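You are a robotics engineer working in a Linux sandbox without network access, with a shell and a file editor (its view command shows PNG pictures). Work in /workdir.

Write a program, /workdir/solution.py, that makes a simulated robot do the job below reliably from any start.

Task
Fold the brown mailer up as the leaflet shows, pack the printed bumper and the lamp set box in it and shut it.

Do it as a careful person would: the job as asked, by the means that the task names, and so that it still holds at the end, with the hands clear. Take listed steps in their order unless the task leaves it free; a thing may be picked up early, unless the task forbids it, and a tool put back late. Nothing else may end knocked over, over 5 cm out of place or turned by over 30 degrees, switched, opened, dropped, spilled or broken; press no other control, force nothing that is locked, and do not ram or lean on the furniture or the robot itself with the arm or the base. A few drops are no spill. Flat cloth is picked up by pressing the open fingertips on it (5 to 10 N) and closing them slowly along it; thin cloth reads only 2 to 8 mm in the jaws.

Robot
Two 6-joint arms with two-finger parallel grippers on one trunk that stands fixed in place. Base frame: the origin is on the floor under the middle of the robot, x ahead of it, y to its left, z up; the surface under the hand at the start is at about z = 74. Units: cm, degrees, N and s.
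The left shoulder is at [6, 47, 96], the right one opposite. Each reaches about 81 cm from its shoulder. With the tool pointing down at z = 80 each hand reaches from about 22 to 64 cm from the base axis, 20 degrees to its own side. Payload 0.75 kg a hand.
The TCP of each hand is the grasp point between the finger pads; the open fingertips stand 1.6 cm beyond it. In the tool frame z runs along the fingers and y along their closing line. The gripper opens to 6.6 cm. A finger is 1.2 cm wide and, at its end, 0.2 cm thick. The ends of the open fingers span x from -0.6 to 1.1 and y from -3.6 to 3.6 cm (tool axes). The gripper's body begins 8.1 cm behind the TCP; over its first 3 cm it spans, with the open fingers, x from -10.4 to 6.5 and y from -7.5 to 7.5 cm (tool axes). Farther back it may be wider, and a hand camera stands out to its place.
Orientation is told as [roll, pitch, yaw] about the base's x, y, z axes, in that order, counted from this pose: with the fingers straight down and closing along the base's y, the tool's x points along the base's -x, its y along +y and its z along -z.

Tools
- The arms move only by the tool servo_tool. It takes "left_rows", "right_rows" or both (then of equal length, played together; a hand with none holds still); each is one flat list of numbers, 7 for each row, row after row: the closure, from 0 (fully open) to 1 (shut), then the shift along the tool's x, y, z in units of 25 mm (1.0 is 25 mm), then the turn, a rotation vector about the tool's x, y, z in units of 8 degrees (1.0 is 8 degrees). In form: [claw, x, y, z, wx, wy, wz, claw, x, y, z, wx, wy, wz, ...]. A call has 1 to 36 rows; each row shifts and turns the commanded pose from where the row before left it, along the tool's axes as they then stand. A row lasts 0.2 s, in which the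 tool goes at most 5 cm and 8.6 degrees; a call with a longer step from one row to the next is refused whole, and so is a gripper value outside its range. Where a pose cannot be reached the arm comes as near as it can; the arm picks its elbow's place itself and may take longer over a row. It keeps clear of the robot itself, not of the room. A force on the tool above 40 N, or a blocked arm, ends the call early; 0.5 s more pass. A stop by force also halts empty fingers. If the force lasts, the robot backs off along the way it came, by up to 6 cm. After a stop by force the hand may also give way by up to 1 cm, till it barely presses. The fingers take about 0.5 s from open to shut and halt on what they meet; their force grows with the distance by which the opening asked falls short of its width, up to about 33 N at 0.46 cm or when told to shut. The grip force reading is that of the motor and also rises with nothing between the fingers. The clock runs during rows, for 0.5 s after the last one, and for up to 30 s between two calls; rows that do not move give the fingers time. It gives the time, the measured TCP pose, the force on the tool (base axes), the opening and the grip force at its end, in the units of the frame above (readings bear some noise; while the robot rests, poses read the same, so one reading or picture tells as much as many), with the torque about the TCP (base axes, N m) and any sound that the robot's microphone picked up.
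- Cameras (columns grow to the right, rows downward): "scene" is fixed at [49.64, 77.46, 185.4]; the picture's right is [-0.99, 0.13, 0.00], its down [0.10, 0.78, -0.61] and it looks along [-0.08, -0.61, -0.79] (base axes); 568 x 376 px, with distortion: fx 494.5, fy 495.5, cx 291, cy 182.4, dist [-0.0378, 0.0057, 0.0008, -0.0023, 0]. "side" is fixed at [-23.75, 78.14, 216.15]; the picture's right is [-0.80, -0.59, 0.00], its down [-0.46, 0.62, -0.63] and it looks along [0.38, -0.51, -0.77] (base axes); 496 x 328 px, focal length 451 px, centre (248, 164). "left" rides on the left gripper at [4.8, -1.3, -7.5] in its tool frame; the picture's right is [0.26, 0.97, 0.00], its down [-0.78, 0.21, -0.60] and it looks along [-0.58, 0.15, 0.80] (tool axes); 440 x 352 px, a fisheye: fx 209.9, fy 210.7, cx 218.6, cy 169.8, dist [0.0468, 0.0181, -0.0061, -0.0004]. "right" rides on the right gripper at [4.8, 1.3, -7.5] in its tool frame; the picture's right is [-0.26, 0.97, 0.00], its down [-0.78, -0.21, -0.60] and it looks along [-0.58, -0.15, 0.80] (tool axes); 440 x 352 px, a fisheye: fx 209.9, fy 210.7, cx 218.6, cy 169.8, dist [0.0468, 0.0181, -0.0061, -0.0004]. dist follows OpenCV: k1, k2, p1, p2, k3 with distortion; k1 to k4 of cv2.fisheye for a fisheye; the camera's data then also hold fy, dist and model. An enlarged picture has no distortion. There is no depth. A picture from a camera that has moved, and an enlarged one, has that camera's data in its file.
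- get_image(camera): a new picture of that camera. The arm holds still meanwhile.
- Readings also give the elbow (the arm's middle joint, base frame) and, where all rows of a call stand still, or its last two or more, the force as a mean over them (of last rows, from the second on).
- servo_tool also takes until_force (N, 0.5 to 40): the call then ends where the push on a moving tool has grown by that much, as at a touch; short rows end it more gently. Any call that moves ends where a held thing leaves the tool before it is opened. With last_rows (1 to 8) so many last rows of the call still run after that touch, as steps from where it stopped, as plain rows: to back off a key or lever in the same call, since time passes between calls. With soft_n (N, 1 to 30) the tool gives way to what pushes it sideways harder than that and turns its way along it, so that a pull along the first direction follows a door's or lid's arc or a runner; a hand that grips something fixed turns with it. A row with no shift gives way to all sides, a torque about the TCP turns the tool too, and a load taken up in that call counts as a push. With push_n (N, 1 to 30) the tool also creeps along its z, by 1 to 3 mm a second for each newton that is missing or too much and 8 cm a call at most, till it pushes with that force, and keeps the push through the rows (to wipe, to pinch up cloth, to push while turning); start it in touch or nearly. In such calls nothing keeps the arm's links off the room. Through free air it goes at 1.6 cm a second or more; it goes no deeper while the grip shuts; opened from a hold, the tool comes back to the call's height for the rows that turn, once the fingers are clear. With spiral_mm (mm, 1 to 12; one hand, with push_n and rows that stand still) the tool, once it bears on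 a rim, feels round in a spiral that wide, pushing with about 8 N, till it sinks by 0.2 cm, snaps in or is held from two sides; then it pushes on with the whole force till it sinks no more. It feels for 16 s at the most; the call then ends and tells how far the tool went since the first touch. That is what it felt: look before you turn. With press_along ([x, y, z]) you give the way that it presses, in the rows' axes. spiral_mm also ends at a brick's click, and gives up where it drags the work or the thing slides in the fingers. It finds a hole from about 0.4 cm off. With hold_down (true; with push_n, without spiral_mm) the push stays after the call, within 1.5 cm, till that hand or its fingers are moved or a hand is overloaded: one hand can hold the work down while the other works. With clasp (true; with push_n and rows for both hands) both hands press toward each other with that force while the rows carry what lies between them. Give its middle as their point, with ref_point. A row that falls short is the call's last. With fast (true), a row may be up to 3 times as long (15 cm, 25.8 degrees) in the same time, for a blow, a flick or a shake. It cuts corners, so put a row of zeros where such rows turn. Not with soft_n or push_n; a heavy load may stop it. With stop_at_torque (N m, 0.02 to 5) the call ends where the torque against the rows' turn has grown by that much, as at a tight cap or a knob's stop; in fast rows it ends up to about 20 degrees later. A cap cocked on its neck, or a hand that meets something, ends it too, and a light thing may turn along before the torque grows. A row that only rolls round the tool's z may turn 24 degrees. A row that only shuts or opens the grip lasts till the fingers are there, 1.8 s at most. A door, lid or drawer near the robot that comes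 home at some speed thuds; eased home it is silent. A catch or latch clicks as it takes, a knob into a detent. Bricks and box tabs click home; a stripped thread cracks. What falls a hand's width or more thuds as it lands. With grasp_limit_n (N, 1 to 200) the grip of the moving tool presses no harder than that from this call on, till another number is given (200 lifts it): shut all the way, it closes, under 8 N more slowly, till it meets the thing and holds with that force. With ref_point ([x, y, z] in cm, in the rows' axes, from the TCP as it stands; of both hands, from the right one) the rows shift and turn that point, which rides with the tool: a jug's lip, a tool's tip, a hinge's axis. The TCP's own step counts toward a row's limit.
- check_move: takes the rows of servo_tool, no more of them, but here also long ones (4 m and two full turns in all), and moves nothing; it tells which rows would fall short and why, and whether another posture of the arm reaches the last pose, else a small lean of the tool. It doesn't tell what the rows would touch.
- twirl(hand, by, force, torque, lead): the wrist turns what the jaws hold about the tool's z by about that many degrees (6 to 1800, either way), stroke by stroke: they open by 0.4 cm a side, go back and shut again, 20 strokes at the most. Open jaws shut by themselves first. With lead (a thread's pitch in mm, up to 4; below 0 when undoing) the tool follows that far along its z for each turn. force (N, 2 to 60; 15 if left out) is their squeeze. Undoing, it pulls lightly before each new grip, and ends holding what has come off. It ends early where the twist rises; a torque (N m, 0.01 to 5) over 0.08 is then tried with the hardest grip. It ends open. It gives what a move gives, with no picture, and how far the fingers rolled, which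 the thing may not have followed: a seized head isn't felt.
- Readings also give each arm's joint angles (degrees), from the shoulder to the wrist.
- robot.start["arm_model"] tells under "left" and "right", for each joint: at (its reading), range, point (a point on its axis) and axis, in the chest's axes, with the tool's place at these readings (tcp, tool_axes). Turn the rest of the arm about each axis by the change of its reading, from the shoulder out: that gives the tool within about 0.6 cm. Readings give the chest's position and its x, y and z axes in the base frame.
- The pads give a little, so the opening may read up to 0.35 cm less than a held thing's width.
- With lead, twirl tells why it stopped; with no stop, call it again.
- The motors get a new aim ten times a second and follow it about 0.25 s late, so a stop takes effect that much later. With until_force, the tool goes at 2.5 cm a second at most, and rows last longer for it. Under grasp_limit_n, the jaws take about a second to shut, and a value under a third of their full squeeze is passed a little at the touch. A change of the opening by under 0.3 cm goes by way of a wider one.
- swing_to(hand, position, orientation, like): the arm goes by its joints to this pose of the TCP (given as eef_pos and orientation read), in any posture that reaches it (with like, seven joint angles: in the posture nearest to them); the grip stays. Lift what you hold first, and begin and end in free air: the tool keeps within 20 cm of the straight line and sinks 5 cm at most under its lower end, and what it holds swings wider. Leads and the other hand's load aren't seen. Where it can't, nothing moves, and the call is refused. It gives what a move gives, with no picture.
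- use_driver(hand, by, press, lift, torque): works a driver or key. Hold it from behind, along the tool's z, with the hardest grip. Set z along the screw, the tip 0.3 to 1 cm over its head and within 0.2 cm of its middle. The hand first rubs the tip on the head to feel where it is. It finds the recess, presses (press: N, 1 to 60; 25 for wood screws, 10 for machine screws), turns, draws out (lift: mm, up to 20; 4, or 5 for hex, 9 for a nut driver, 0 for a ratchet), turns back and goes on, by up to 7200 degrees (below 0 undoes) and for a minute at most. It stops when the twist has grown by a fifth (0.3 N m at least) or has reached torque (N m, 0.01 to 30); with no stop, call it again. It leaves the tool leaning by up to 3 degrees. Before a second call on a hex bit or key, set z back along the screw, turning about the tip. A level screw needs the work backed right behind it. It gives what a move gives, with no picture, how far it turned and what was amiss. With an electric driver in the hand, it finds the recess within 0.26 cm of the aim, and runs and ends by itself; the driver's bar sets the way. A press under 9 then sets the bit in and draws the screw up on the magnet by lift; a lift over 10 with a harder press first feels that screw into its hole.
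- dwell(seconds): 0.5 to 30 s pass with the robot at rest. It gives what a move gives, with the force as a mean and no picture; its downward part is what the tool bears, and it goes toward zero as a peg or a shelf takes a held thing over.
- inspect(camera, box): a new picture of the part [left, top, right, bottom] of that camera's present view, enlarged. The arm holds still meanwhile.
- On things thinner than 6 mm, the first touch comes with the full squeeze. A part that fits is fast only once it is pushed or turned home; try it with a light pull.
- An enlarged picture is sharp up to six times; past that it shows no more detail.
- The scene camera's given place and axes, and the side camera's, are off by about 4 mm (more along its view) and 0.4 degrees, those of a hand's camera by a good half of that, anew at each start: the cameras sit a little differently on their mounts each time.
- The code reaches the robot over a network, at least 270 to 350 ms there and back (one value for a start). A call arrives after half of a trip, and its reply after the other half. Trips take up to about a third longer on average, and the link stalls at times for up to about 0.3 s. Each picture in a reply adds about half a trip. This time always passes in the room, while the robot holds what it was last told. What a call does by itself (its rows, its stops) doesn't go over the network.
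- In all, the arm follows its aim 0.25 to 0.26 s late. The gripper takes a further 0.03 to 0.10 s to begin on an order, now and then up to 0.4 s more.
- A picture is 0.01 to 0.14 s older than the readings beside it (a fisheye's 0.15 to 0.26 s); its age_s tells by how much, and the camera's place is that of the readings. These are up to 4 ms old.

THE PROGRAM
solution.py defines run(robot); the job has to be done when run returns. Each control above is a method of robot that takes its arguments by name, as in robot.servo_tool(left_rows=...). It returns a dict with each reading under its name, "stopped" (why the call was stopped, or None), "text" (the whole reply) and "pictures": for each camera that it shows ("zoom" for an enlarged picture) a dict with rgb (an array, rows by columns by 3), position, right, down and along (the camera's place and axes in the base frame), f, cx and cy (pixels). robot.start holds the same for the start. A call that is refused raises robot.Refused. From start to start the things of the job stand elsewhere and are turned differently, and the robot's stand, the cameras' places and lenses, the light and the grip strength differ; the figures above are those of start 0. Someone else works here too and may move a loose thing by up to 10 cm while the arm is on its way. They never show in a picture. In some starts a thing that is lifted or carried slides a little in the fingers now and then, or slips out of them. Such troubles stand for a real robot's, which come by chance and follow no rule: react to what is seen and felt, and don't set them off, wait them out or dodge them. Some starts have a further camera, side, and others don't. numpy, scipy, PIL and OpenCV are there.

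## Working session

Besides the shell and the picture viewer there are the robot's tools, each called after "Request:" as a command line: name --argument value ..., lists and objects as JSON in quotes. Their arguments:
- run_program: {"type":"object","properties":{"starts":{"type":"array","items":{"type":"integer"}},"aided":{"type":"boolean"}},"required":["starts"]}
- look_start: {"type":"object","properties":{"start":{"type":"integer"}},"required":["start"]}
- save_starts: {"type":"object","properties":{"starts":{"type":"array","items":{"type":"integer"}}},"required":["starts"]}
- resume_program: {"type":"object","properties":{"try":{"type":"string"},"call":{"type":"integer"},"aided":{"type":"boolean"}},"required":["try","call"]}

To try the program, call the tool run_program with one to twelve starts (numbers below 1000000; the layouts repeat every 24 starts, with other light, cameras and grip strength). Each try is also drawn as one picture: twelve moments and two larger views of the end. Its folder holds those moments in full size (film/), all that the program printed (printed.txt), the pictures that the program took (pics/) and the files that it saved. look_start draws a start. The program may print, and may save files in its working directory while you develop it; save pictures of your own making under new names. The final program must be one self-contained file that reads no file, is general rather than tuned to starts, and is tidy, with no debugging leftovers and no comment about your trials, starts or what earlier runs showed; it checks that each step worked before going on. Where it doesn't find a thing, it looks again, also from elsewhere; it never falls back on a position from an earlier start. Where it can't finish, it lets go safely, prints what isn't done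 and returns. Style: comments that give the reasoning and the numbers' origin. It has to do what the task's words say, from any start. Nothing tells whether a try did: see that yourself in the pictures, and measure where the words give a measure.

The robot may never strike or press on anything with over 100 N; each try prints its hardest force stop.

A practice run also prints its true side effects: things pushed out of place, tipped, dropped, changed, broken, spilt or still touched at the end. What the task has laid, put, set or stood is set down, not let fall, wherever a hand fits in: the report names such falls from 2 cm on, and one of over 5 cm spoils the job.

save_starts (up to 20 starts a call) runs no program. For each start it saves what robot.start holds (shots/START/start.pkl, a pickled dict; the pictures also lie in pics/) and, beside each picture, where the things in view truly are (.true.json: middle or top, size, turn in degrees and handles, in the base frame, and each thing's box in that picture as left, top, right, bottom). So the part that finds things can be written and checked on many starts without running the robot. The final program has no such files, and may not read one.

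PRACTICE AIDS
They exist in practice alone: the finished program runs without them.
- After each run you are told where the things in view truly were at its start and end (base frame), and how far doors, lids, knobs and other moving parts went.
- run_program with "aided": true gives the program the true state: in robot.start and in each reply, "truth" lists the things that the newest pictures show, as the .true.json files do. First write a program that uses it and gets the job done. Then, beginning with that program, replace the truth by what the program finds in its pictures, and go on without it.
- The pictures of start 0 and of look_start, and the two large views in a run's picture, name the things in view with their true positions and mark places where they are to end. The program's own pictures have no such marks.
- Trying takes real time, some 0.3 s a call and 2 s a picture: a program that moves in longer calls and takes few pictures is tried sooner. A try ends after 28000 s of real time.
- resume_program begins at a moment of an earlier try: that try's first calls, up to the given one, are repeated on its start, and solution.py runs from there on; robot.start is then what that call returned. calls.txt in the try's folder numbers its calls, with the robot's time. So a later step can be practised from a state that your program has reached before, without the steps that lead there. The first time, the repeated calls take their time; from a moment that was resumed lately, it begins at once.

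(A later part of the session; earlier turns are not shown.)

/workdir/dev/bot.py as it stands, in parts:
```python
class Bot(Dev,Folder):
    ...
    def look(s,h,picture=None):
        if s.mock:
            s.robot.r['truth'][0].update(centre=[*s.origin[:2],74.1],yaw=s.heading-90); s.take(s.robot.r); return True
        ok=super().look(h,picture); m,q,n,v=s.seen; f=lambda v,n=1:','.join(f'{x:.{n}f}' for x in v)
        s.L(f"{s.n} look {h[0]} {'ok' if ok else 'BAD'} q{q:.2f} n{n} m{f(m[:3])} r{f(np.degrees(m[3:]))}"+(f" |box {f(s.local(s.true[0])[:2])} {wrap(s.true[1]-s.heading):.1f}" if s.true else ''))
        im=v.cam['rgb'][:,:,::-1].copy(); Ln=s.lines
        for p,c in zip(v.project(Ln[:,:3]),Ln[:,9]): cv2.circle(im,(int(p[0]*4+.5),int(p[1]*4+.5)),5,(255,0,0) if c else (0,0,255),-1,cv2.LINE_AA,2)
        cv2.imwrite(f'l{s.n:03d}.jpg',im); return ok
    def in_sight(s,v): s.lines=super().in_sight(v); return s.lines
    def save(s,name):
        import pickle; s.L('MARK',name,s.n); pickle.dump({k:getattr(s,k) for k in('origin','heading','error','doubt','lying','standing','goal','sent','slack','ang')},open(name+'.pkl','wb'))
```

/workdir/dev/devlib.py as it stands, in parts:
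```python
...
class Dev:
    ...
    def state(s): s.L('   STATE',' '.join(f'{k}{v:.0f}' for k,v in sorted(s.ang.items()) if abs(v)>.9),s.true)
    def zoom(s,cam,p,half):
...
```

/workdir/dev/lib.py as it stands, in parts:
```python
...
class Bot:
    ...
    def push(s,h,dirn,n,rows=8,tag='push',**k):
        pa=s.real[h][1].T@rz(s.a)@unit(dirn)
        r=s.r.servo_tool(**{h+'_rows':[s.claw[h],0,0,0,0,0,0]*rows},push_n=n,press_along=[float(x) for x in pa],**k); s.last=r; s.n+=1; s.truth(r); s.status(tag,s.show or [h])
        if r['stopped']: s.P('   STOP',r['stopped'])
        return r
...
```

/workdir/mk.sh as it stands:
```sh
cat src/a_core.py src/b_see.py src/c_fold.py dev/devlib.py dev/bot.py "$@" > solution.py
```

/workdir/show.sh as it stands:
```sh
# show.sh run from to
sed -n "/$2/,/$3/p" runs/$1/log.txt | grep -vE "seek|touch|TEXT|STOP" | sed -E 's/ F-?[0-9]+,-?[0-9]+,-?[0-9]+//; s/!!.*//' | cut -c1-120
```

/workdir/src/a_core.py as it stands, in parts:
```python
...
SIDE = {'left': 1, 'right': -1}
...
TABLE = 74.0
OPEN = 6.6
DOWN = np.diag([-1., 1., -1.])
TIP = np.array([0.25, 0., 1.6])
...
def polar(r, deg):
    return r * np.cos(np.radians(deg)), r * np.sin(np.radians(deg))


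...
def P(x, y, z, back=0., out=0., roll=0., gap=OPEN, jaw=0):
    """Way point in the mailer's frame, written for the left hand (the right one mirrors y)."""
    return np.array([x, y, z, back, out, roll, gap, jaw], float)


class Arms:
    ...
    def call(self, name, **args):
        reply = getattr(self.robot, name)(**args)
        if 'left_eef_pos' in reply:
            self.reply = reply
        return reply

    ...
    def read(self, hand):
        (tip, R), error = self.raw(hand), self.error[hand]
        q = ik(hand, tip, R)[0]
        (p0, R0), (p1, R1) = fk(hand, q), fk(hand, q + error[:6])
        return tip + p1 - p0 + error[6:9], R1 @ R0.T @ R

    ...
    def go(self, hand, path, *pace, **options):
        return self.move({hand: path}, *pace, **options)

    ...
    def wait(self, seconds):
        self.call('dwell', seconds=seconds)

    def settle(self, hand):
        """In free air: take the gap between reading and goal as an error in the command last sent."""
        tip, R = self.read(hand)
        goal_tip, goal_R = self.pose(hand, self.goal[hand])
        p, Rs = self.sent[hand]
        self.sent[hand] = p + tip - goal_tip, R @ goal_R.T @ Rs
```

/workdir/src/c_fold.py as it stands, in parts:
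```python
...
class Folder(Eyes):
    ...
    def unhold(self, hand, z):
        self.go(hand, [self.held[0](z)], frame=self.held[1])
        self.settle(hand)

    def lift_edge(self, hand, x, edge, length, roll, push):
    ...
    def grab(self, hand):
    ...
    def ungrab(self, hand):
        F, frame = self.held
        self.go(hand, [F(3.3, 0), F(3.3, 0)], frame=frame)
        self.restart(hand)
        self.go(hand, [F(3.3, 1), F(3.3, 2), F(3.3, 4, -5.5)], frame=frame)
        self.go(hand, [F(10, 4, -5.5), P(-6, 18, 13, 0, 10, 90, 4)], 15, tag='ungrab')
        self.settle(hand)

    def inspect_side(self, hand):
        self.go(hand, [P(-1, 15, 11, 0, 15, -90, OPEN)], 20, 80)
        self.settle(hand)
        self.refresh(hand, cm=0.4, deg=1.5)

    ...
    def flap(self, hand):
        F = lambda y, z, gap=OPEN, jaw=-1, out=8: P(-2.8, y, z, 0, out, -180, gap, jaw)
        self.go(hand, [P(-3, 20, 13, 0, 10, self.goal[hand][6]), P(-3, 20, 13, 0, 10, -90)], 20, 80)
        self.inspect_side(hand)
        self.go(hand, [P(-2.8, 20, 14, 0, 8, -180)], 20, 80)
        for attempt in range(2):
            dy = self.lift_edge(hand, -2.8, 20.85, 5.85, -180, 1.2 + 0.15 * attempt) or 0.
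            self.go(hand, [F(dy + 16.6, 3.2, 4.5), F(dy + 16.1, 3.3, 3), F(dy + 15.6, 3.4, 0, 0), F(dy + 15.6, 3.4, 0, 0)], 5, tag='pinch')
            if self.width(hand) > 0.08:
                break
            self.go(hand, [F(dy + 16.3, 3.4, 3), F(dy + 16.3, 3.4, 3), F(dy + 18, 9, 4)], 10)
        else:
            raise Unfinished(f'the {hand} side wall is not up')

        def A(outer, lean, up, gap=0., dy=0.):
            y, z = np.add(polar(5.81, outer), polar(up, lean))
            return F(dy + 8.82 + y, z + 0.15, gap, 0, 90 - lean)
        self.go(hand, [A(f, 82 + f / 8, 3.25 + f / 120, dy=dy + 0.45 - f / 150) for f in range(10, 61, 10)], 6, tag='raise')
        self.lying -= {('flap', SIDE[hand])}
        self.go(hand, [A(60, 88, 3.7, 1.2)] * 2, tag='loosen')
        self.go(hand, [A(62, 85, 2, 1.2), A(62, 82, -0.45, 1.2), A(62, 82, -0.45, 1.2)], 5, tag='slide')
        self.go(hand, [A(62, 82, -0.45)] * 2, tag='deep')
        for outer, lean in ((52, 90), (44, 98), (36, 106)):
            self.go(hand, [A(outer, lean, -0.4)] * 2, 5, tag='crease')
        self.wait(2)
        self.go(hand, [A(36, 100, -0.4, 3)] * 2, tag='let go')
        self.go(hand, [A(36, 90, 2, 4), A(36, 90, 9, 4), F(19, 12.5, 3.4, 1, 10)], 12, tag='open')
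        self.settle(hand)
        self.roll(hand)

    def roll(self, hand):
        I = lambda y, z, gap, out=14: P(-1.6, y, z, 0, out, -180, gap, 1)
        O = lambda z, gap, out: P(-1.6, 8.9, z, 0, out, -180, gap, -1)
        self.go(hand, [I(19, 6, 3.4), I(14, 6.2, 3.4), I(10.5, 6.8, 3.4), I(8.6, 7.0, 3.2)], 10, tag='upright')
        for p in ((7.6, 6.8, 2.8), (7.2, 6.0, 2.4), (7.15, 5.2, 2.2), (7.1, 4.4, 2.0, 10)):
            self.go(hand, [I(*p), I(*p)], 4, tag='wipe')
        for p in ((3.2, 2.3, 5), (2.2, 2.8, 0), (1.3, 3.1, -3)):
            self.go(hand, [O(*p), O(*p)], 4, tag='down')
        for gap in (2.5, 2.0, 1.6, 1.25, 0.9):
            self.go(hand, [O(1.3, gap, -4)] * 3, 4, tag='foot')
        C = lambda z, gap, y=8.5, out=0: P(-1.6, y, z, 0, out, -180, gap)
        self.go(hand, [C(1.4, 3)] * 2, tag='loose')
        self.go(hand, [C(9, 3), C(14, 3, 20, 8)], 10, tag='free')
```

```bash
cd /workdir && python3 - <<'E'
s=open('src/c_fold.py').read()
a=s.index("        self.go(hand, [A(f, 82 + f / 8"); b=s.index("        self.settle(hand)\n        self.roll(hand)")
s=s[:a]+'''        self.go(hand, [A(f, 82 + f / 8, 3.25 + f / 200, dy=dy + 0.45 - f / 200) for f in range(10, 91, 10)], 6, tag='raise')
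        self.lying -= {('flap', SIDE[hand])}
        O = lambda y, z, gap, out=12: P(-1.6, y, z, 0, out, -180, gap, -1)
        self.go(hand, [F(8.8, 9.7, 3.4, -1, -3), O(12, 8.5, 3.4, 5), O(12.8, 5.6, 3.4), O(12, 5.4, 3.4)], 8, tag='slide')
        self.go(hand, [O(10.1, 5.4, 3.0), O(10.1, 5.4, 3.0)], 6, tag='in')
        self.go(hand, [O(10.1, 5.4, 1.5), O(10.1, 5.4, 0), O(10.1, 5.4, 0)], tag='deep')
        for outer, lean in ((68, 88), (56, 98), (45, 108)):
            y, z = polar(5.35, outer)
            self.go(hand, [O(9 + y, z + 0.15, 0, 90 - lean)] * 2, 5, tag='crease')
        self.wait(2)
        self.go(hand, [O(13.8, 4.2, 3, -10)] * 2, tag='let go')
        self.go(hand, [O(14.8, 6, 4, 0), O(14.8, 12.5, 4, 0), F(19, 12.5, 3.4, 1, 10)], 12, tag='open')
'''+s[b:]
s=s.replace('''    def inspect_side(self, hand):
        self.go(hand, [P(-1, 15, 11, 0, 15, -90, OPEN)], 20, 80)''','''    def inspect_side(self, hand):
        self.go(hand, [P(-1, 19, 12, 0, 15, -90, OPEN)], 20, 80)''')
open('src/c_fold.py','w').write(s)
s=open('dev/bot.py').read()
s=s.replace("        ok=super().look(h,picture);","""        picture=picture or s.call('get_image',camera=h)['pictures'][h]
        import pickle; pickle.dump((h,picture,{k:v for k,v in s.reply.items() if k not in('pictures','truth')},s.dump(),s.true),open(f'look{s.n:03d}.pkl','wb'))
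        ok=super().look(h,picture);""")
s=s.replace("        cv2.imwrite(f'l{s.n:03d}.jpg',im); return ok","""        cv2.imwrite(f'l{s.n:03d}.jpg',im)
        if s.gauge is not None: s.origin=np.r_[s.true[0][:2]-s.gauge,TABLE]; s.heading=s.true[1]
        return ok
    gauge=None
    def dump(s): return {k:getattr(s,k) for k in('origin','heading','error','doubt','lying','standing','goal','sent','slack','ang','gauge','held_') if hasattr(s,k)}
    def load(s,blob):
        import pickle,base64
        for k,v in pickle.loads(base64.b64decode(blob)).items(): setattr(s,k,v)
        if s.mock:
            for h in SIDE: p,R=s.sent[h]; s.robot.r[h+'_eef_pos']=p-R@TIP; s.robot.r[h+'_orientation']=Rot.from_matrix(R@DOWN).as_euler('xyz',degrees=True)
        s.held=(lambda z,gap,x=-5.2:P(x,4.5,z,0,25,90,gap)),(np.array([40.5,0,TABLE]),0.); s.shown=dict(s.ang)""")
s=s.replace("pickle.dump({k:getattr(s,k) for k in('origin','heading','error','doubt','lying','standing','goal','sent','slack','ang')},","pickle.dump(s.dump(),")
open('dev/bot.py','w').write(s)
E
cat > res.sh <<'E'
# res.sh run mark script
python3 -c "
import base64;print('BLOB=%r'%base64.b64encode(open('runs/$1/$2.pkl','rb').read()).decode())" > /tmp/blob.py
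sh mk.sh /tmp/blob.py $3; python3 dev/mock.py
E
cat > dev/r3.py <<'E'
def run(robot):
    b=Bot(robot); b.load(BLOB); b.gauge=np.array([.25,.1]); b.state()
    b.flap('right'); b.state(); b.zoom('scene',(0,0,5),14)
E
grep look runs/060_start54/log.txt | sed -n '18,24p' | cut -c1-100; sh res.sh 060_start54 ears dev/r3.py; grep -n "" runs/060_start54/calls.txt | sed -n '160,164p' | cut -c1-100
```

```text
36 look r ok q0.66 n143 m0.0,0.1,0.1 r0.1,-0.3,-0.2 |box -0.1,-0.0 -0.3
38 look l ok q0.76 n93 m-0.1,-0.0,0.1 r0.1,0.2,0.2 |box -0.1,-0.0 -0.3
39 look r ok q0.82 n91 m0.1,-0.1,0.2 r-0.0,0.0,0.0 |box -0.1,-0.0 -0.3
41 look l ok q0.69 n108 m-0.0,0.0,0.1 r0.1,0.2,0.2 |box -0.0,-0.0 -0.4
42 look r ok q0.71 n103 m-0.0,-0.1,0.2 r-0.1,0.1,0.2 |box -0.0,-0.1 -0.3
44 look l ok q0.68 n95 m0.1,-0.1,-0.0 r0.2,0.3,0.2 |box -0.0,-0.1 -0.3
45 look r ok q0.64 n99 m0.1,0.1,0.1 r-0.3,-0.2,0.0 |box -0.0,-0.1 -0.3
12 in   rcam~Rw 0.9@2/3
14 crease   rcam~Rw 0.9@0/3
15 crease   rcam~Rw 0.9@2/3
16 crease   rcam~Rw 0.8@0/3
18 let go   rcam~Rw 0.8@2/3
22 wipe   rcam~Rw 0.9@2/3
23 wipe   rcam~Rw 0.8@0/2
24 wipe   rcam~Rw 0.8@0/2
25 down   rcam~Rw 0.8@2/3
26 down   rcam~Rw 0.8@0/3; rcam~lid 0.8@2/3
27 down   rcam~Rw 0.8@0/3
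28 foot   rcam~Rw 0.8@0/3
29 foot   rcam~lid 0.8@0/3
30 foot   rcam~lid 0.8@0/3
31 foot   rcam~Rw 0.8@0/3
32 foot   rcam~Rw 0.8@0/3
33 loose   rcam~lid 0.8@2/3
34 free   rcam~Rw 0.8@0/11
160:160 338.0 s dwell
161:161 340.8 s servo_tool
162:162 343.5 s servo_tool
163:163 344.8 s servo_tool
164:164 345.1 s get_image
```

```bash
cd /workdir && sed -i 's/P(-1.6, y, z, 0, out, -180/P(-1.4, y, z, -7, out, -180/; s/P(-1.6, 8.9, z, 0, out, -180/P(-1.4, 8.9, z, -7, out, -180/' src/c_fold.py && sed -i 's/np.array(\[.25,.1\])/np.array([0.,-.05])/' dev/r3.py && sh res.sh 060_start54 ears dev/r3.py
```

```text
(no output)
```

Request:
resume_program --try "060_start54" --call 161 --aided true

```text
start 54: the program ran to its end; ended at 406 s after 39 calls; force stops 0; side effects: mailer front is still touched; picture: runs/061_start54/film.png
truly, at the start (base frame, cm): brown mailer middle [37.9, 1.3, 74.1], turned -96.0 degrees; printed bumper middle [34.1, 37.4, 74.8], turned 142.0 degrees; brown mailer inside top [38.3, 1.2, 74.3], turned -96.0 degrees; lamp set box middle [33.4, -26.6, 74.9], turned -78.0 degrees; brown mailer right outer wall middle [36.7, -10.4, 74.1], turned to -0.0 degrees (shut 90.0, open 0.0); brown mailer right wall top middle [36.3, -13.6, 74.1], turned to -0.0 degrees (shut 90.0, open 0.0); brown mailer right front ear middle [28.9, -8.6, 74.1], turned to -0.0 degrees (shut 90.0, open 0.0); brown mailer right inner wall middle [36.0, -16.7, 74.1], turned to -0.0 degrees (shut 90.0, open 0.0); brown mailer left inner wall middle [39.7, 19.3, 74.1], turned to -0.0 degrees (shut 90.0, open 0.0); brown mailer left wall top middle [39.4, 16.2, 74.1], turned to -0.0 degrees (shut 90.0, open 0.0); brown mailer right back ear middle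 [44.6, -10.2, 74.1], turned to 0.0 degrees (shut 90.0, open 0.0); brown mailer left outer wall middle [39.1, 13.0, 74.1], turned to -0.0 degrees (shut 90.0, open 0.0); brown mailer left front ear middle [31.1, 12.8, 74.1], turned to -0.0 degrees (shut 90.0, open 0.0); brown mailer front wall middle [29.9, 2.1, 74.1], turned to 0.0 degrees (shut 90.0, open 0.0); brown mailer left back ear middle [46.9, 11.2, 74.1], turned to 0.0 degrees (shut 90.0, open 0.0); brown mailer back wall middle [45.9, 0.5, 74.1], turned to -0.0 degrees (shut 90.0, open 0.0)
truly, at the end (base frame, cm): brown mailer middle [42.1, -0.9, 74.2], turned -89.0 degrees; printed bumper middle [34.1, 37.4, 74.8], turned 142.0 degrees; brown mailer inside top [42.5, -0.9, 74.3], turned -89.0 degrees; lamp set box middle [33.4, -26.6, 74.9], turned -78.0 degrees; brown mailer left front ear middle [39.0, 7.1, 77.0], turned to 100.3 degrees (shut 90.0, open 0.0); brown mailer front wall middle [36.9, -1.0, 77.0], turned to 87.5 degrees (shut 90.0, open 0.0); brown mailer left back ear middle [45.2, 7.2, 77.1], turned to 99.9 degrees (shut 90.0, open 0.0); brown mailer left outer wall middle [42.0, 10.8, 74.2], turned to 0.9 degrees (shut 90.0, open 0.0); brown mailer back wall middle [47.5, -0.8, 77.1], turned to 85.9 degrees (shut 90.0, open 0.0); brown mailer left wall top middle [41.9, 14.1, 74.2], turned to 0.5 degrees (shut 90.0, open 0.0); brown mailer right lid wing middle [48.2, -10.6, 85.0], turned to 1.0 degrees (shut 90.0, open 0.0); brown mailer right front ear middle [39.2, -9.5, 77.0], turned to 89.4 degrees (shut 90.0, open 0.0); brown mailer left lid wing middle [47.9, 9.0, 85.0], turned to 0.1 degrees (shut 90.0, open 0.0); brown mailer lid middle [48.1, -0.8, 84.9], turned to -0.2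 degrees (shut 90.0, open 0.0); brown mailer right inner wall middle [42.2, -9.0, 77.3], turned to 99.8 degrees (shut 90.0, open 0.0); brown mailer left inner wall middle [41.9, 17.2, 74.3], turned to 0.3 degrees (shut 90.0, open 0.0)
truly, parts that move: brown mailer right outer wall turns from 90 (shut) to 0 (open) degrees: -0 at the start, -11.4 to 90.8 on the way, 89.6 at the end; brown mailer right wall top turns from 90 (shut) to 0 (open) degrees: -0 at the start, -1.1 to 98.5 on the way, 78.3 at the end; brown mailer right front ear turns from 90 (shut) to 0 (open) degrees: -0 at the start, -7.7 to 172 on the way, 89.4 at the end; brown mailer right inner wall turns from 90 (shut) to 0 (open) degrees: -0 at the start, -0 to 107.7 on the way, 99.8 at the end; brown mailer left inner wall turns from 90 (shut) to 0 (open) degrees: -0 at the start, -0.1 to 0.4 on the way, 0.3 at the end; brown mailer left wall top turns from 90 (shut) to 0 (open) degrees: -0 at the start, -0.2 to 0.6 on the way, 0.5 at the end; brown mailer right back ear turns from 90 (shut) to 0 (open) degrees: 0 at the start, -25.4 to 172 on the way, 89.4 at the end; brown mailer left outer wall turns from 90 (shut) to 0 (open) degrees: -0 at the start, -0 to 2.9 on the way, 0.9 at the end
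```

```bash
cd /workdir && d=$(ls runs | tail -1); echo $d; tail -3 runs/$d/printed.txt; sh show.sh $d STATE XXX; grep -E "STOP|TEXT" runs/$d/log.txt | cut -c1-140
```

```text
061_start54
   STATE B87 F88 Lbe100 Lfe100 Rbe100 Rfe100 Rw1 (array([41.9, -0.5, 74.2]), 1.0, 0)
3 look r ok q0.57 n23 m-0.1,0.2,-0.1 r-0.1,0.1,1.2 |box 0.2,0.1 -1.0
9 lift |r -2.8,-14.7,4.9 e0.3,-0.5,-0.1 w6.62 |box -0.0,-0.0 0 Ri45 Rt14
10 off |r -2.8,-17.8,0.5 e-0.0,-0.1,-0.2 w6.61 |box -0.0,-0.0 0 Ri19 Rt0
11 under |r -2.7,-14.8,3.2 e0.1,-0.5,-0.3 w6.62 |box -0.0,-0.0 0 Ri42 Ro2 Rt10
   edge dy -0.07
12 pinch |r -2.8,-15.3,3.3 e0.0,0.2,-0.1 w0.18 |box -0.0,-0.1 -1 Ri56 Ro11 Rt14
13 raise |r -2.8,-9.2,8.8 e-0.0,-0.7,-0.9 w0.18 |box -0.0,-0.4 -1 t1 Ri9 Ro85 Rt-0
14 slide |r -1.3,-10.7,5.4 e0.1,-0.4,-0.3 w3.39 |box -0.0,-0.3 -1 Ri27 Ro58 Rt4
15 in |r -1.3,-9.0,5.3 e0.1,-0.3,-0.4 w2.97 |box -0.0,-0.3 -1 Ro76
16 deep |r -1.3,-10.1,5.2 e0.1,-0.0,-0.2 w0.21 |box -0.0,-0.3 -1 Ri9 Rt-1
17 crease |r -1.5,-10.3,5.3 e-0.1,0.7,0.1 w0.28 |box -0.0,-0.4 -1 t1 Rt11
18 crease |r -1.4,-11.2,5.0 e-0.0,0.8,0.4 w0.46 |box -0.0,-0.4 -1 Ri10 Ro67 Rt29
19 crease |r -1.4,-12.4,4.4 e0.0,0.4,0.5 w0.59 |box -0.0,-0.4 -1 Ri7 Ro53 Rt57 
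21 let go |r -1.3,-12.5,3.5 e0.1,-0.2,-0.5 w3.01 |box -0.0,-0.4 -1 Ri21 Ro42 Rt30
22 open |r -2.7,-20.8,12.1 e0.1,-0.1,-0.1 w3.43 |box -0.0,-0.4 -1
23 upright |r -1.3,-10.4,6.5 e0.0,-0.2,-0.1 w3.20 |box -0.0,-0.4 -1 Ri33 Ro82 Rt44
24 wipe |r -1.3,-9.1,6.5 e0.1,-0.2,0.0 w2.77 |box -0.0,-0.4 -1 Ro91
25 wipe |r -1.1,-8.2,5.9 e0.2,0.1,0.2 w2.40 |box -0.0,-0.4 -1 Ri39 Rt62
26 wipe |r -1.1,-8.0,5.3 e0.2,0.2,0.4 w2.23 |box -0.0,-0.4 -1 Rfe102 Ri46 Rt71
27 wipe |r -1.3,-8.1,4.2 e0.0,0.0,0.0 w2.07 |box 0.1,-0.5 -1 Rbe91 Rfe91 Ri53 Rt92
28 down |r -1.1,-8.0,3.5 e0.3,-0.2,0.2 w2.18 |box 0.1,-0.5 -1 Ri57 Rt95
29 down |r -1.2,-7.7,2.3 e0.2,-0.2,0.1 w2.69 |box 0.1,-0.5 -1 Rt98 
30 down |r -1.1,-7.6,1.4 e0.3,-0.3,0.2 w2.98 |box 0.1,-0.5 -1 
31 foot |r -0.9,-7.7,1.3 e0.4,-0.0,0.1 w2.70 |box 0.2,-0.4 0 Ri64 Rt96 
32 foot |r -0.9,-8.1,1.4 e0.0,0.0,0.0 w2.32 |box 0.2,-0.4 0 Rbe89 Rfe89 Ri87 Ro89 Rt80
33 foot |r -1.1,-8.4,1.3 e0.0,0.0,0.0 w1.56 |box 0.2,-0.4 0 Ri105 Rt71
34 foot |r -1.1,-8.5,1.3 e0.0,0.0,0.0 w1.56 |box 0.2,-0.4 0 Ri108
35 foot |r -1.1,-8.6,1.3 e0.3,-0.1,-0.0 w0.99 |box 0.2,-0.4 0 Ri103 Rt78
36 loose |r -1.4,-8.7,1.1 e-0.0,-0.2,-0.3 w2.96 |box 0.2,-0.4 0 Ri101
37 free |r -1.5,-19.9,13.9 e-0.1,0.1,-0.1 w2.96 |box 0.2,-0.4 0
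   STATE B86 F88 Lbe100 Lfe100 Rbe89 Rfe89 Ri100 Ro90 Rt78 Rw1 (array([42.1, -0.9, 74.2]), 1.0, 0)
   TEXT 1 right joints allow a turn about the tool's z of: [240.0, -110.0]
   TEXT 3 taken
   STOP 27 stopped in row 2 (right hand): the held thing left the tool; the commanded pose is now the measured one []
   STOP 32 stopped in row 3 (right hand): the held thing left the tool; the commanded pose is now the measured one []
   STOP 33 stopped in row 3 (right hand): the held thing left the tool; the commanded pose is now the measured one []
   STOP 34 stopped in row 3 (right hand): the held thing left the tool; the commanded pose is now the measured one []
   TEXT 39 3.13 times; it has an f, cx and cy of its own
```

```bash
cd /workdir
python3 - <<'E'
s=open('src/c_fold.py').read()
s=s.replace("        self.go(hand, [C(9, 3), C(14, 3, 20, 8)], 10, tag='free')\n","""        self.go(hand, [C(7.5, 3), C(7.5, 0)], 10, tag='free')
        self.settle(hand)
        T = lambda z: P(0, 8.35, z, -15, 0, -180, 0)
        self.go(hand, [T(7.3)])
        for z in (6.0, 5.5, 5.0, 4.6): self.go(hand, [T(z)] * 2, 4, tag='seat')
        self.go(hand, [T(8), C(14, 3, 20, 8)], 10, tag='free')
""")
open('src/c_fold.py','w').write(s)
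E
cat > dev/r3.py <<'E'
def run(robot):
    b=Bot(robot); b.load(BLOB); b.gauge=np.array([0,-.05]); b.state()
    b.flap('right'); b.state(); b.zoom('scene',(0,0,5),14)
    b.ungrab('left'); b.grab('right'); b.flap('left'); b.state(); b.zoom('scene',(0,0,5),14); b.save('flap2')
E
sh res.sh 060_start54 ears dev/r3.py; cp runs/061_start54/z*.png /tmp/a.png
```

```text
76 down   HH 2.2 rail/cam@0/3
```

View /tmp/a.png

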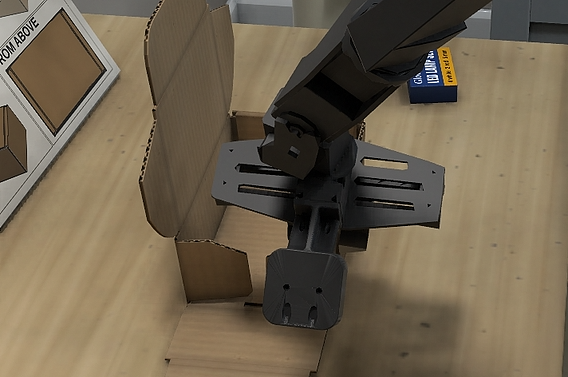

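Request:
resume_program --try "060_start54" --call 161 --aided true

```text
start 54: the program ran to its end; ended at 522 s after 97 calls; force stops 5, the hardest at 40 N; side effects: mailer front is still touched; mailer right roll is still touched; picture: runs/062_start54/film.png
truly, at the start (base frame, cm): brown mailer middle [37.9, 1.3, 74.1], turned -96.0 degrees; printed bumper middle [34.1, 37.4, 74.8], turned 142.0 degrees; brown mailer inside top [38.3, 1.2, 74.3], turned -96.0 degrees; lamp set box middle [33.4, -26.6, 74.9], turned -78.0 degrees; brown mailer right outer wall middle [36.7, -10.4, 74.1], turned to -0.0 degrees (shut 90.0, open 0.0); brown mailer right wall top middle [36.3, -13.6, 74.1], turned to -0.0 degrees (shut 90.0, open 0.0); brown mailer right front ear middle [28.9, -8.6, 74.1], turned to -0.0 degrees (shut 90.0, open 0.0); brown mailer right inner wall middle [36.0, -16.7, 74.1], turned to -0.0 degrees (shut 90.0, open 0.0); brown mailer left inner wall middle [39.7, 19.3, 74.1], turned to -0.0 degrees (shut 90.0, open 0.0); brown mailer left wall top middle [39.4, 16.2, 74.1], turned to -0.0 degrees (shut 90.0, open 0.0); brown mailer right back ear middle [44.6, -10.2, 74.1], turned to 0.0 degrees (shut 90.0, open 0.0); brown mailer left outer wall middle [39.1, 13.0, 74.1], turned to -0.0 degrees (shut 90.0, open 0.0); brown mailer left front ear middle [31.1, 12.8, 74.1], turned to -0.0 degrees (shut 90.0, open 0.0); brown mailer front wall middle [29.9, 2.1, 74.1], turned to 0.0 degrees (shut 90.0, open 0.0); brown mailer left back ear middle [46.9, 11.2, 74.1], turned to 0.0 degrees (shut 90.0, open 0.0); brown mailer back wall middle [45.9, 0.5, 74.1], turned to -0.0 degrees (shut 90.0, open 0.0)
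truly, at the end (base frame, cm): brown mailer middle [43.5, -0.3, 74.2], turned -94.0 degrees; printed bumper middle [34.1, 37.4, 74.8], turned 142.0 degrees; brown mailer inside top [43.9, -0.3, 74.4], turned -94.0 degrees; lamp set box middle [33.4, -26.6, 74.9], turned -78.0 degrees; brown mailer right front ear middle [39.9, -8.6, 77.0], turned to 89.4 degrees (shut 90.0, open 0.0); brown mailer right inner wall middle [42.9, -8.5, 77.1], turned to 84.4 degrees (shut 90.0, open 0.0); brown mailer right wall top middle [42.9, -8.9, 79.9], turned to 94.9 degrees (shut 90.0, open 0.0); brown mailer front wall middle [38.2, 0.0, 77.1], turned to 87.1 degrees (shut 90.0, open 0.0); brown mailer right outer wall middle [42.9, -9.2, 77.1], turned to 89.5 degrees (shut 90.0, open 0.0); brown mailer right back ear middle [46.1, -9.0, 77.1], turned to 89.4 degrees (shut 90.0, open 0.0); brown mailer left inner wall middle [44.4, 12.7, 82.4], turned to 14.1 degrees (shut 90.0, open 0.0); brown mailer back wall middle [48.9, -0.7, 77.1], turned to 85.1 degrees (shut 90.0, open 0.0); brown mailer right lid wing middle [48.9, -10.6, 84.9], turned to 0.9 degrees (shut 90.0, open 0.0); brown mailer lid middle [49.6, -0.8, 85.0], turned to -0.1 degrees (shut 90.0, open 0.0); brown mailer left front ear middle [41.0, 7.9, 77.1], turned to 100.9 degrees (shut 90.0, open 0.0); brown mailer left wall top middle [44.4, 12.1, 79.3], turned to 12.3 degrees (shut 90.0, open 0.0)
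truly, parts that move: brown mailer right outer wall turns from 90 (shut) to 0 (open) degrees: -0 at the start, -0 to 90.7 on the way, 89.5 at the end; brown mailer right wall top turns from 90 (shut) to 0 (open) degrees: -0 at the start, -0.3 to 97.3 on the way, 94.9 at the end; brown mailer right front ear turns from 90 (shut) to 0 (open) degrees: -0 at the start, -0 to 100.1 on the way, 89.4 at the end; brown mailer right inner wall turns from 90 (shut) to 0 (open) degrees: -0 at the start, -0 to 107.4 on the way, 84.4 at the end; brown mailer left inner wall turns from 90 (shut) to 0 (open) degrees: -0 at the start, -0.8 to 42.4 on the way, 14.1 at the end; brown mailer left wall top turns from 90 (shut) to 0 (open) degrees: -0 at the start, -8.7 to 27.4 on the way, 12.3 at the end; brown mailer right back ear turns from 90 (shut) to 0 (open) degrees: 0 at the start, 0 to 100.2 on the way, 89.4 at the end; brown mailer left outer wall turns from 90 (shut) to 0 (open) degrees: -0 at the start, -1.7 to 93.7 on the way, 91.1 at the end
```

```bash
cd /workdir && d=$(ls runs | tail -1); echo $d; tail -3 runs/$d/printed.txt; sh show.sh $d "^3[0-9] foot" "ungrab";  sh show.sh $d "^[67][0-9] raise" XXX; grep -E "TEXT" runs/$d/log.txt | cut -c1-140
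```

```text
062_start54
31 foot |r -1.3,-7.8,1.1 e0.0,0.0,0.0 w2.79 |box 0.1,-0.4 0 Ri75 Rt88
32 foot |r -1.3,-8.1,1.1 e0.0,-0.2,-0.2 w2.03 |box 0.2,-0.4 0 Ri90 Rt79
33 foot |r -1.4,-8.4,1.0 e0.0,-0.3,-0.3 w1.59 |box 0.2,-0.4 0 Ri105 Rt71
34 foot |r -1.4,-8.4,1.0 e0.0,0.0,0.0 w1.57 |box 0.2,-0.4 0 Ri107
35 foot |r -1.5,-8.6,1.0 e0.0,0.0,0.0 w0.98 |box 0.1,-0.4 0 Ri103 Rt78
36 loose |r -1.4,-8.7,1.1 e-0.0,-0.2,-0.3 w3.06 |box 0.1,-0.4 0
37 free |r -1.3,-8.8,7.3 e0.1,-0.3,-0.2 w0.04 |box 0.2,-0.4 0 Ri101
39 seat |r -0.2,-8.2,6.2 e-0.2,0.2,0.2 w0.04 |box 0.2,-0.4 0 Ri98 Rt81
40 seat |r -0.1,-8.1,6.1 e-0.1,0.3,0.6 w0.04 |box 0.2,-0.4 0 Ro90
41 seat |r -0.1,-7.9,5.5 e-0.1,0.4,0.5 w0.04 |box 0.2,-0.4 0 Ri87 Rt92
42 seat |r -0.1,-7.8,5.2 e-0.1,0.5,0.6 w0.04 |box 0.2,-0.4 0
43 free |r -1.5,-19.7,14.2 e-0.1,0.3,0.2 w2.97 |box 0.1,-0.5 -1
   STATE B86 F88 Lbe100 Lfe100 Rbe89 Rfe89 Ri87 Ro90 Rt92 Rw1 (array([42. , -1. , 74.2]), 0.0, 0)
47  |l -7.9,5.8,2.1 e-1.1,0.7,-1.2 w3.97 |box -1.6,1.2 -1 Lfe89
48 ungrab |l -6.8,18.5,12.1 e-0.8,0.5,-0.9 w3.97 |box -1.6,1.2 -1
66 raise |l -2.9,9.1,8.9 e-0.1,0.5,-0.7 w0.17 |box 0.1,0.4 0 t4 Li3 Lo86 Lt2
67 slide |l -1.4,10.6,5.6 e0.0,0.2,-0.1 w3.37 |box 0.1,0.4 0 t2 Li18 Lo58 Lt11
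68 in |l -1.4,8.8,5.5 e0.0,0.2,-0.2 w3.04 |box 0.1,0.4 0 t2 Lo76
69 deep |l -1.9,9.1,5.5 e-0.5,-1.0,0.1 w0.62 |box -0.1,0.6 2 t3 Li-1 Lo90 Lt-9
70 crease |l -1.9,9.3,5.6 e-0.5,-1.7,0.5 w0.49 |box -0.1,0.8 2 t3 Li5 Lt-4
71 crease |l -2.0,9.5,5.6 e-0.6,-2.5,1.0 w0.50 |box -0.1,0.9 2 t3 Li8 Lt-2 
72 crease |l -2.1,9.7,5.3 e-0.7,-3.1,1.4 w0.64 |box -0.2,1.0 2 t2 Lt4 
74 let go |l -1.7,11.1,4.2 e-0.4,-1.2,0.3 w3.10 |box -0.1,1.1 1 t2 Lfe87 Li19 Lo66 Lt6 
75 open |l -2.9,20.5,12.3 e-0.1,-0.2,0.1 w3.45 |box -0.0,1.3 2 t4 F87 Li14 Lo50 Lt2
76 upright |l -0.9,11.3,6.2 e0.5,1.2,-0.4 w3.06 |box 0.3,1.1 0 t4 Lbe104 Lfe113 Lo91 Lt4
77 wipe |l -0.3,10.7,6.1 e1.0,1.7,-0.3 w2.61 |box 0.6,0.7 -1 t3 Lbe128 Lfe146 Lt7
78 wipe |l 0.1,10.1,5.9 e1.4,1.7,0.2 w2.19 |box 0.9,0.3 -2 t2 Lbe145 Lfe166 Lo93
79 wipe |l 0.3,9.8,5.5 e1.7,1.6,0.5 w2.36 |box 1.1,-0.1 -2 t1 F86 Lbe151 Lt8
80 wipe |l 0.4,9.5,5.2 e1.7,1.5,0.9 w1.79 |box 1.1,-0.3 -2 Lbe149 Lfe161 Lt14
81 down |l 0.6,9.8,5.2 e0.0,0.0,0.0 w2.26 |box 1.3,-0.5 -3 Lbe142 Lfe150 Lt13
82 down |l 1.3,9.7,5.3 e0.0,0.0,0.0 w2.69 |box 1.8,-0.9 -3 Lbe139 Lfe145 Lt15 
83 down |l 1.6,9.6,5.4 e0.0,0.0,0.0 w2.94 |box 2.1,-1.3 -4 Lt18 
84 foot |l 1.8,9.4,5.4 e0.0,0.0,0.0 w2.88 |box 2.3,-1.4 -4 Lbe137 Lt22 
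85 foot |l 1.9,9.0,5.2 e0.0,0.0,0.0 w2.14 |box 2.5,-1.6 -4 Lbe135 Lt24 
86 foot |l 1.8,8.6,4.9 e3.2,0.5,3.6 w1.50 |box 2.6,-1.6 -4 Lbe141 Lfe156 Lt27 
87 foot |l 1.4,8.7,4.6 e2.8,0.4,3.4 w1.09 |box 2.5,-1.6 -3 Lbe136 Lfe149 Lt26 
88 foot |l 0.8,8.8,4.2 e2.2,0.4,2.9 w0.74 |box 2.4,-1.6 -3 Lbe128 Lfe146 
89 loose |l 0.9,9.4,4.1 e2.3,0.9,2.7 w2.70 |box 2.6,-1.8 -3 Lbe139 Lfe170 
90 free |l -1.3,8.7,7.7 e0.1,0.2,0.2 w0.00 |box 2.1,-1.3 -2 t1 F87 Lbe100 Lfe101 Li16 Lo80 Lt14
91  |l -0.3,8.2,7.1 e-0.3,-0.2,-0.2 w0.00 |box 2.1,-1.3 -2 t1 Lo85
92 seat |l -0.2,8.0,5.8 e-0.2,-0.3,-0.2 w0.00 |box 2.1,-1.4 -2 Li14 Lo91
93 seat |l -0.2,8.0,5.6 e-0.2,-0.3,0.1 w0.00 |box 2.2,-1.4 -2
94 seat |l -0.1,7.9,5.6 e-0.1,-0.5,0.6 w0.00 |box 2.3,-1.5 -2 Lfe107 Lt19
95 seat |l -0.1,7.8,5.5 e-0.1,-0.5,0.9 w0.00 |box 2.3,-1.5 -2 Lfe110 Lt23
96 free |l -1.8,19.6,14.0 e-0.4,-0.4,-0.0 w2.98 |box 2.2,-1.4 -2 Lfe101 Lt12
   STATE B85 F87 Lbe101 Lfe101 Li14 Lo91 Lt12 Rbe89 Rfe89 Ri84 Ro90 Rt95 (array([43.5, -0.3, 74.2]), -4.0, 0)
MARK flap2 97
   TEXT 1 right joints allow a turn about the tool's z of: [240.0, -110.0]
   TEXT 3 taken
   TEXT 39 heard: click
   TEXT 45 3.13 times; it has an f, cx and cy of its own
   TEXT 46 left joints allow a turn about the tool's z of: [280.0, -60.0]
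   TEXT 81 stops so far: 1, the hardest at 40 N
   TEXT 82 stops so far: 2, the hardest at 40 N
   TEXT 83 stops so far: 3, the hardest at 40 N
   TEXT 84 stops so far: 4, the hardest at 40 N
   TEXT 85 stops so far: 5, the hardest at 40 N
   TEXT 97 3.11 times; it has an f, cx and cy of its own
```

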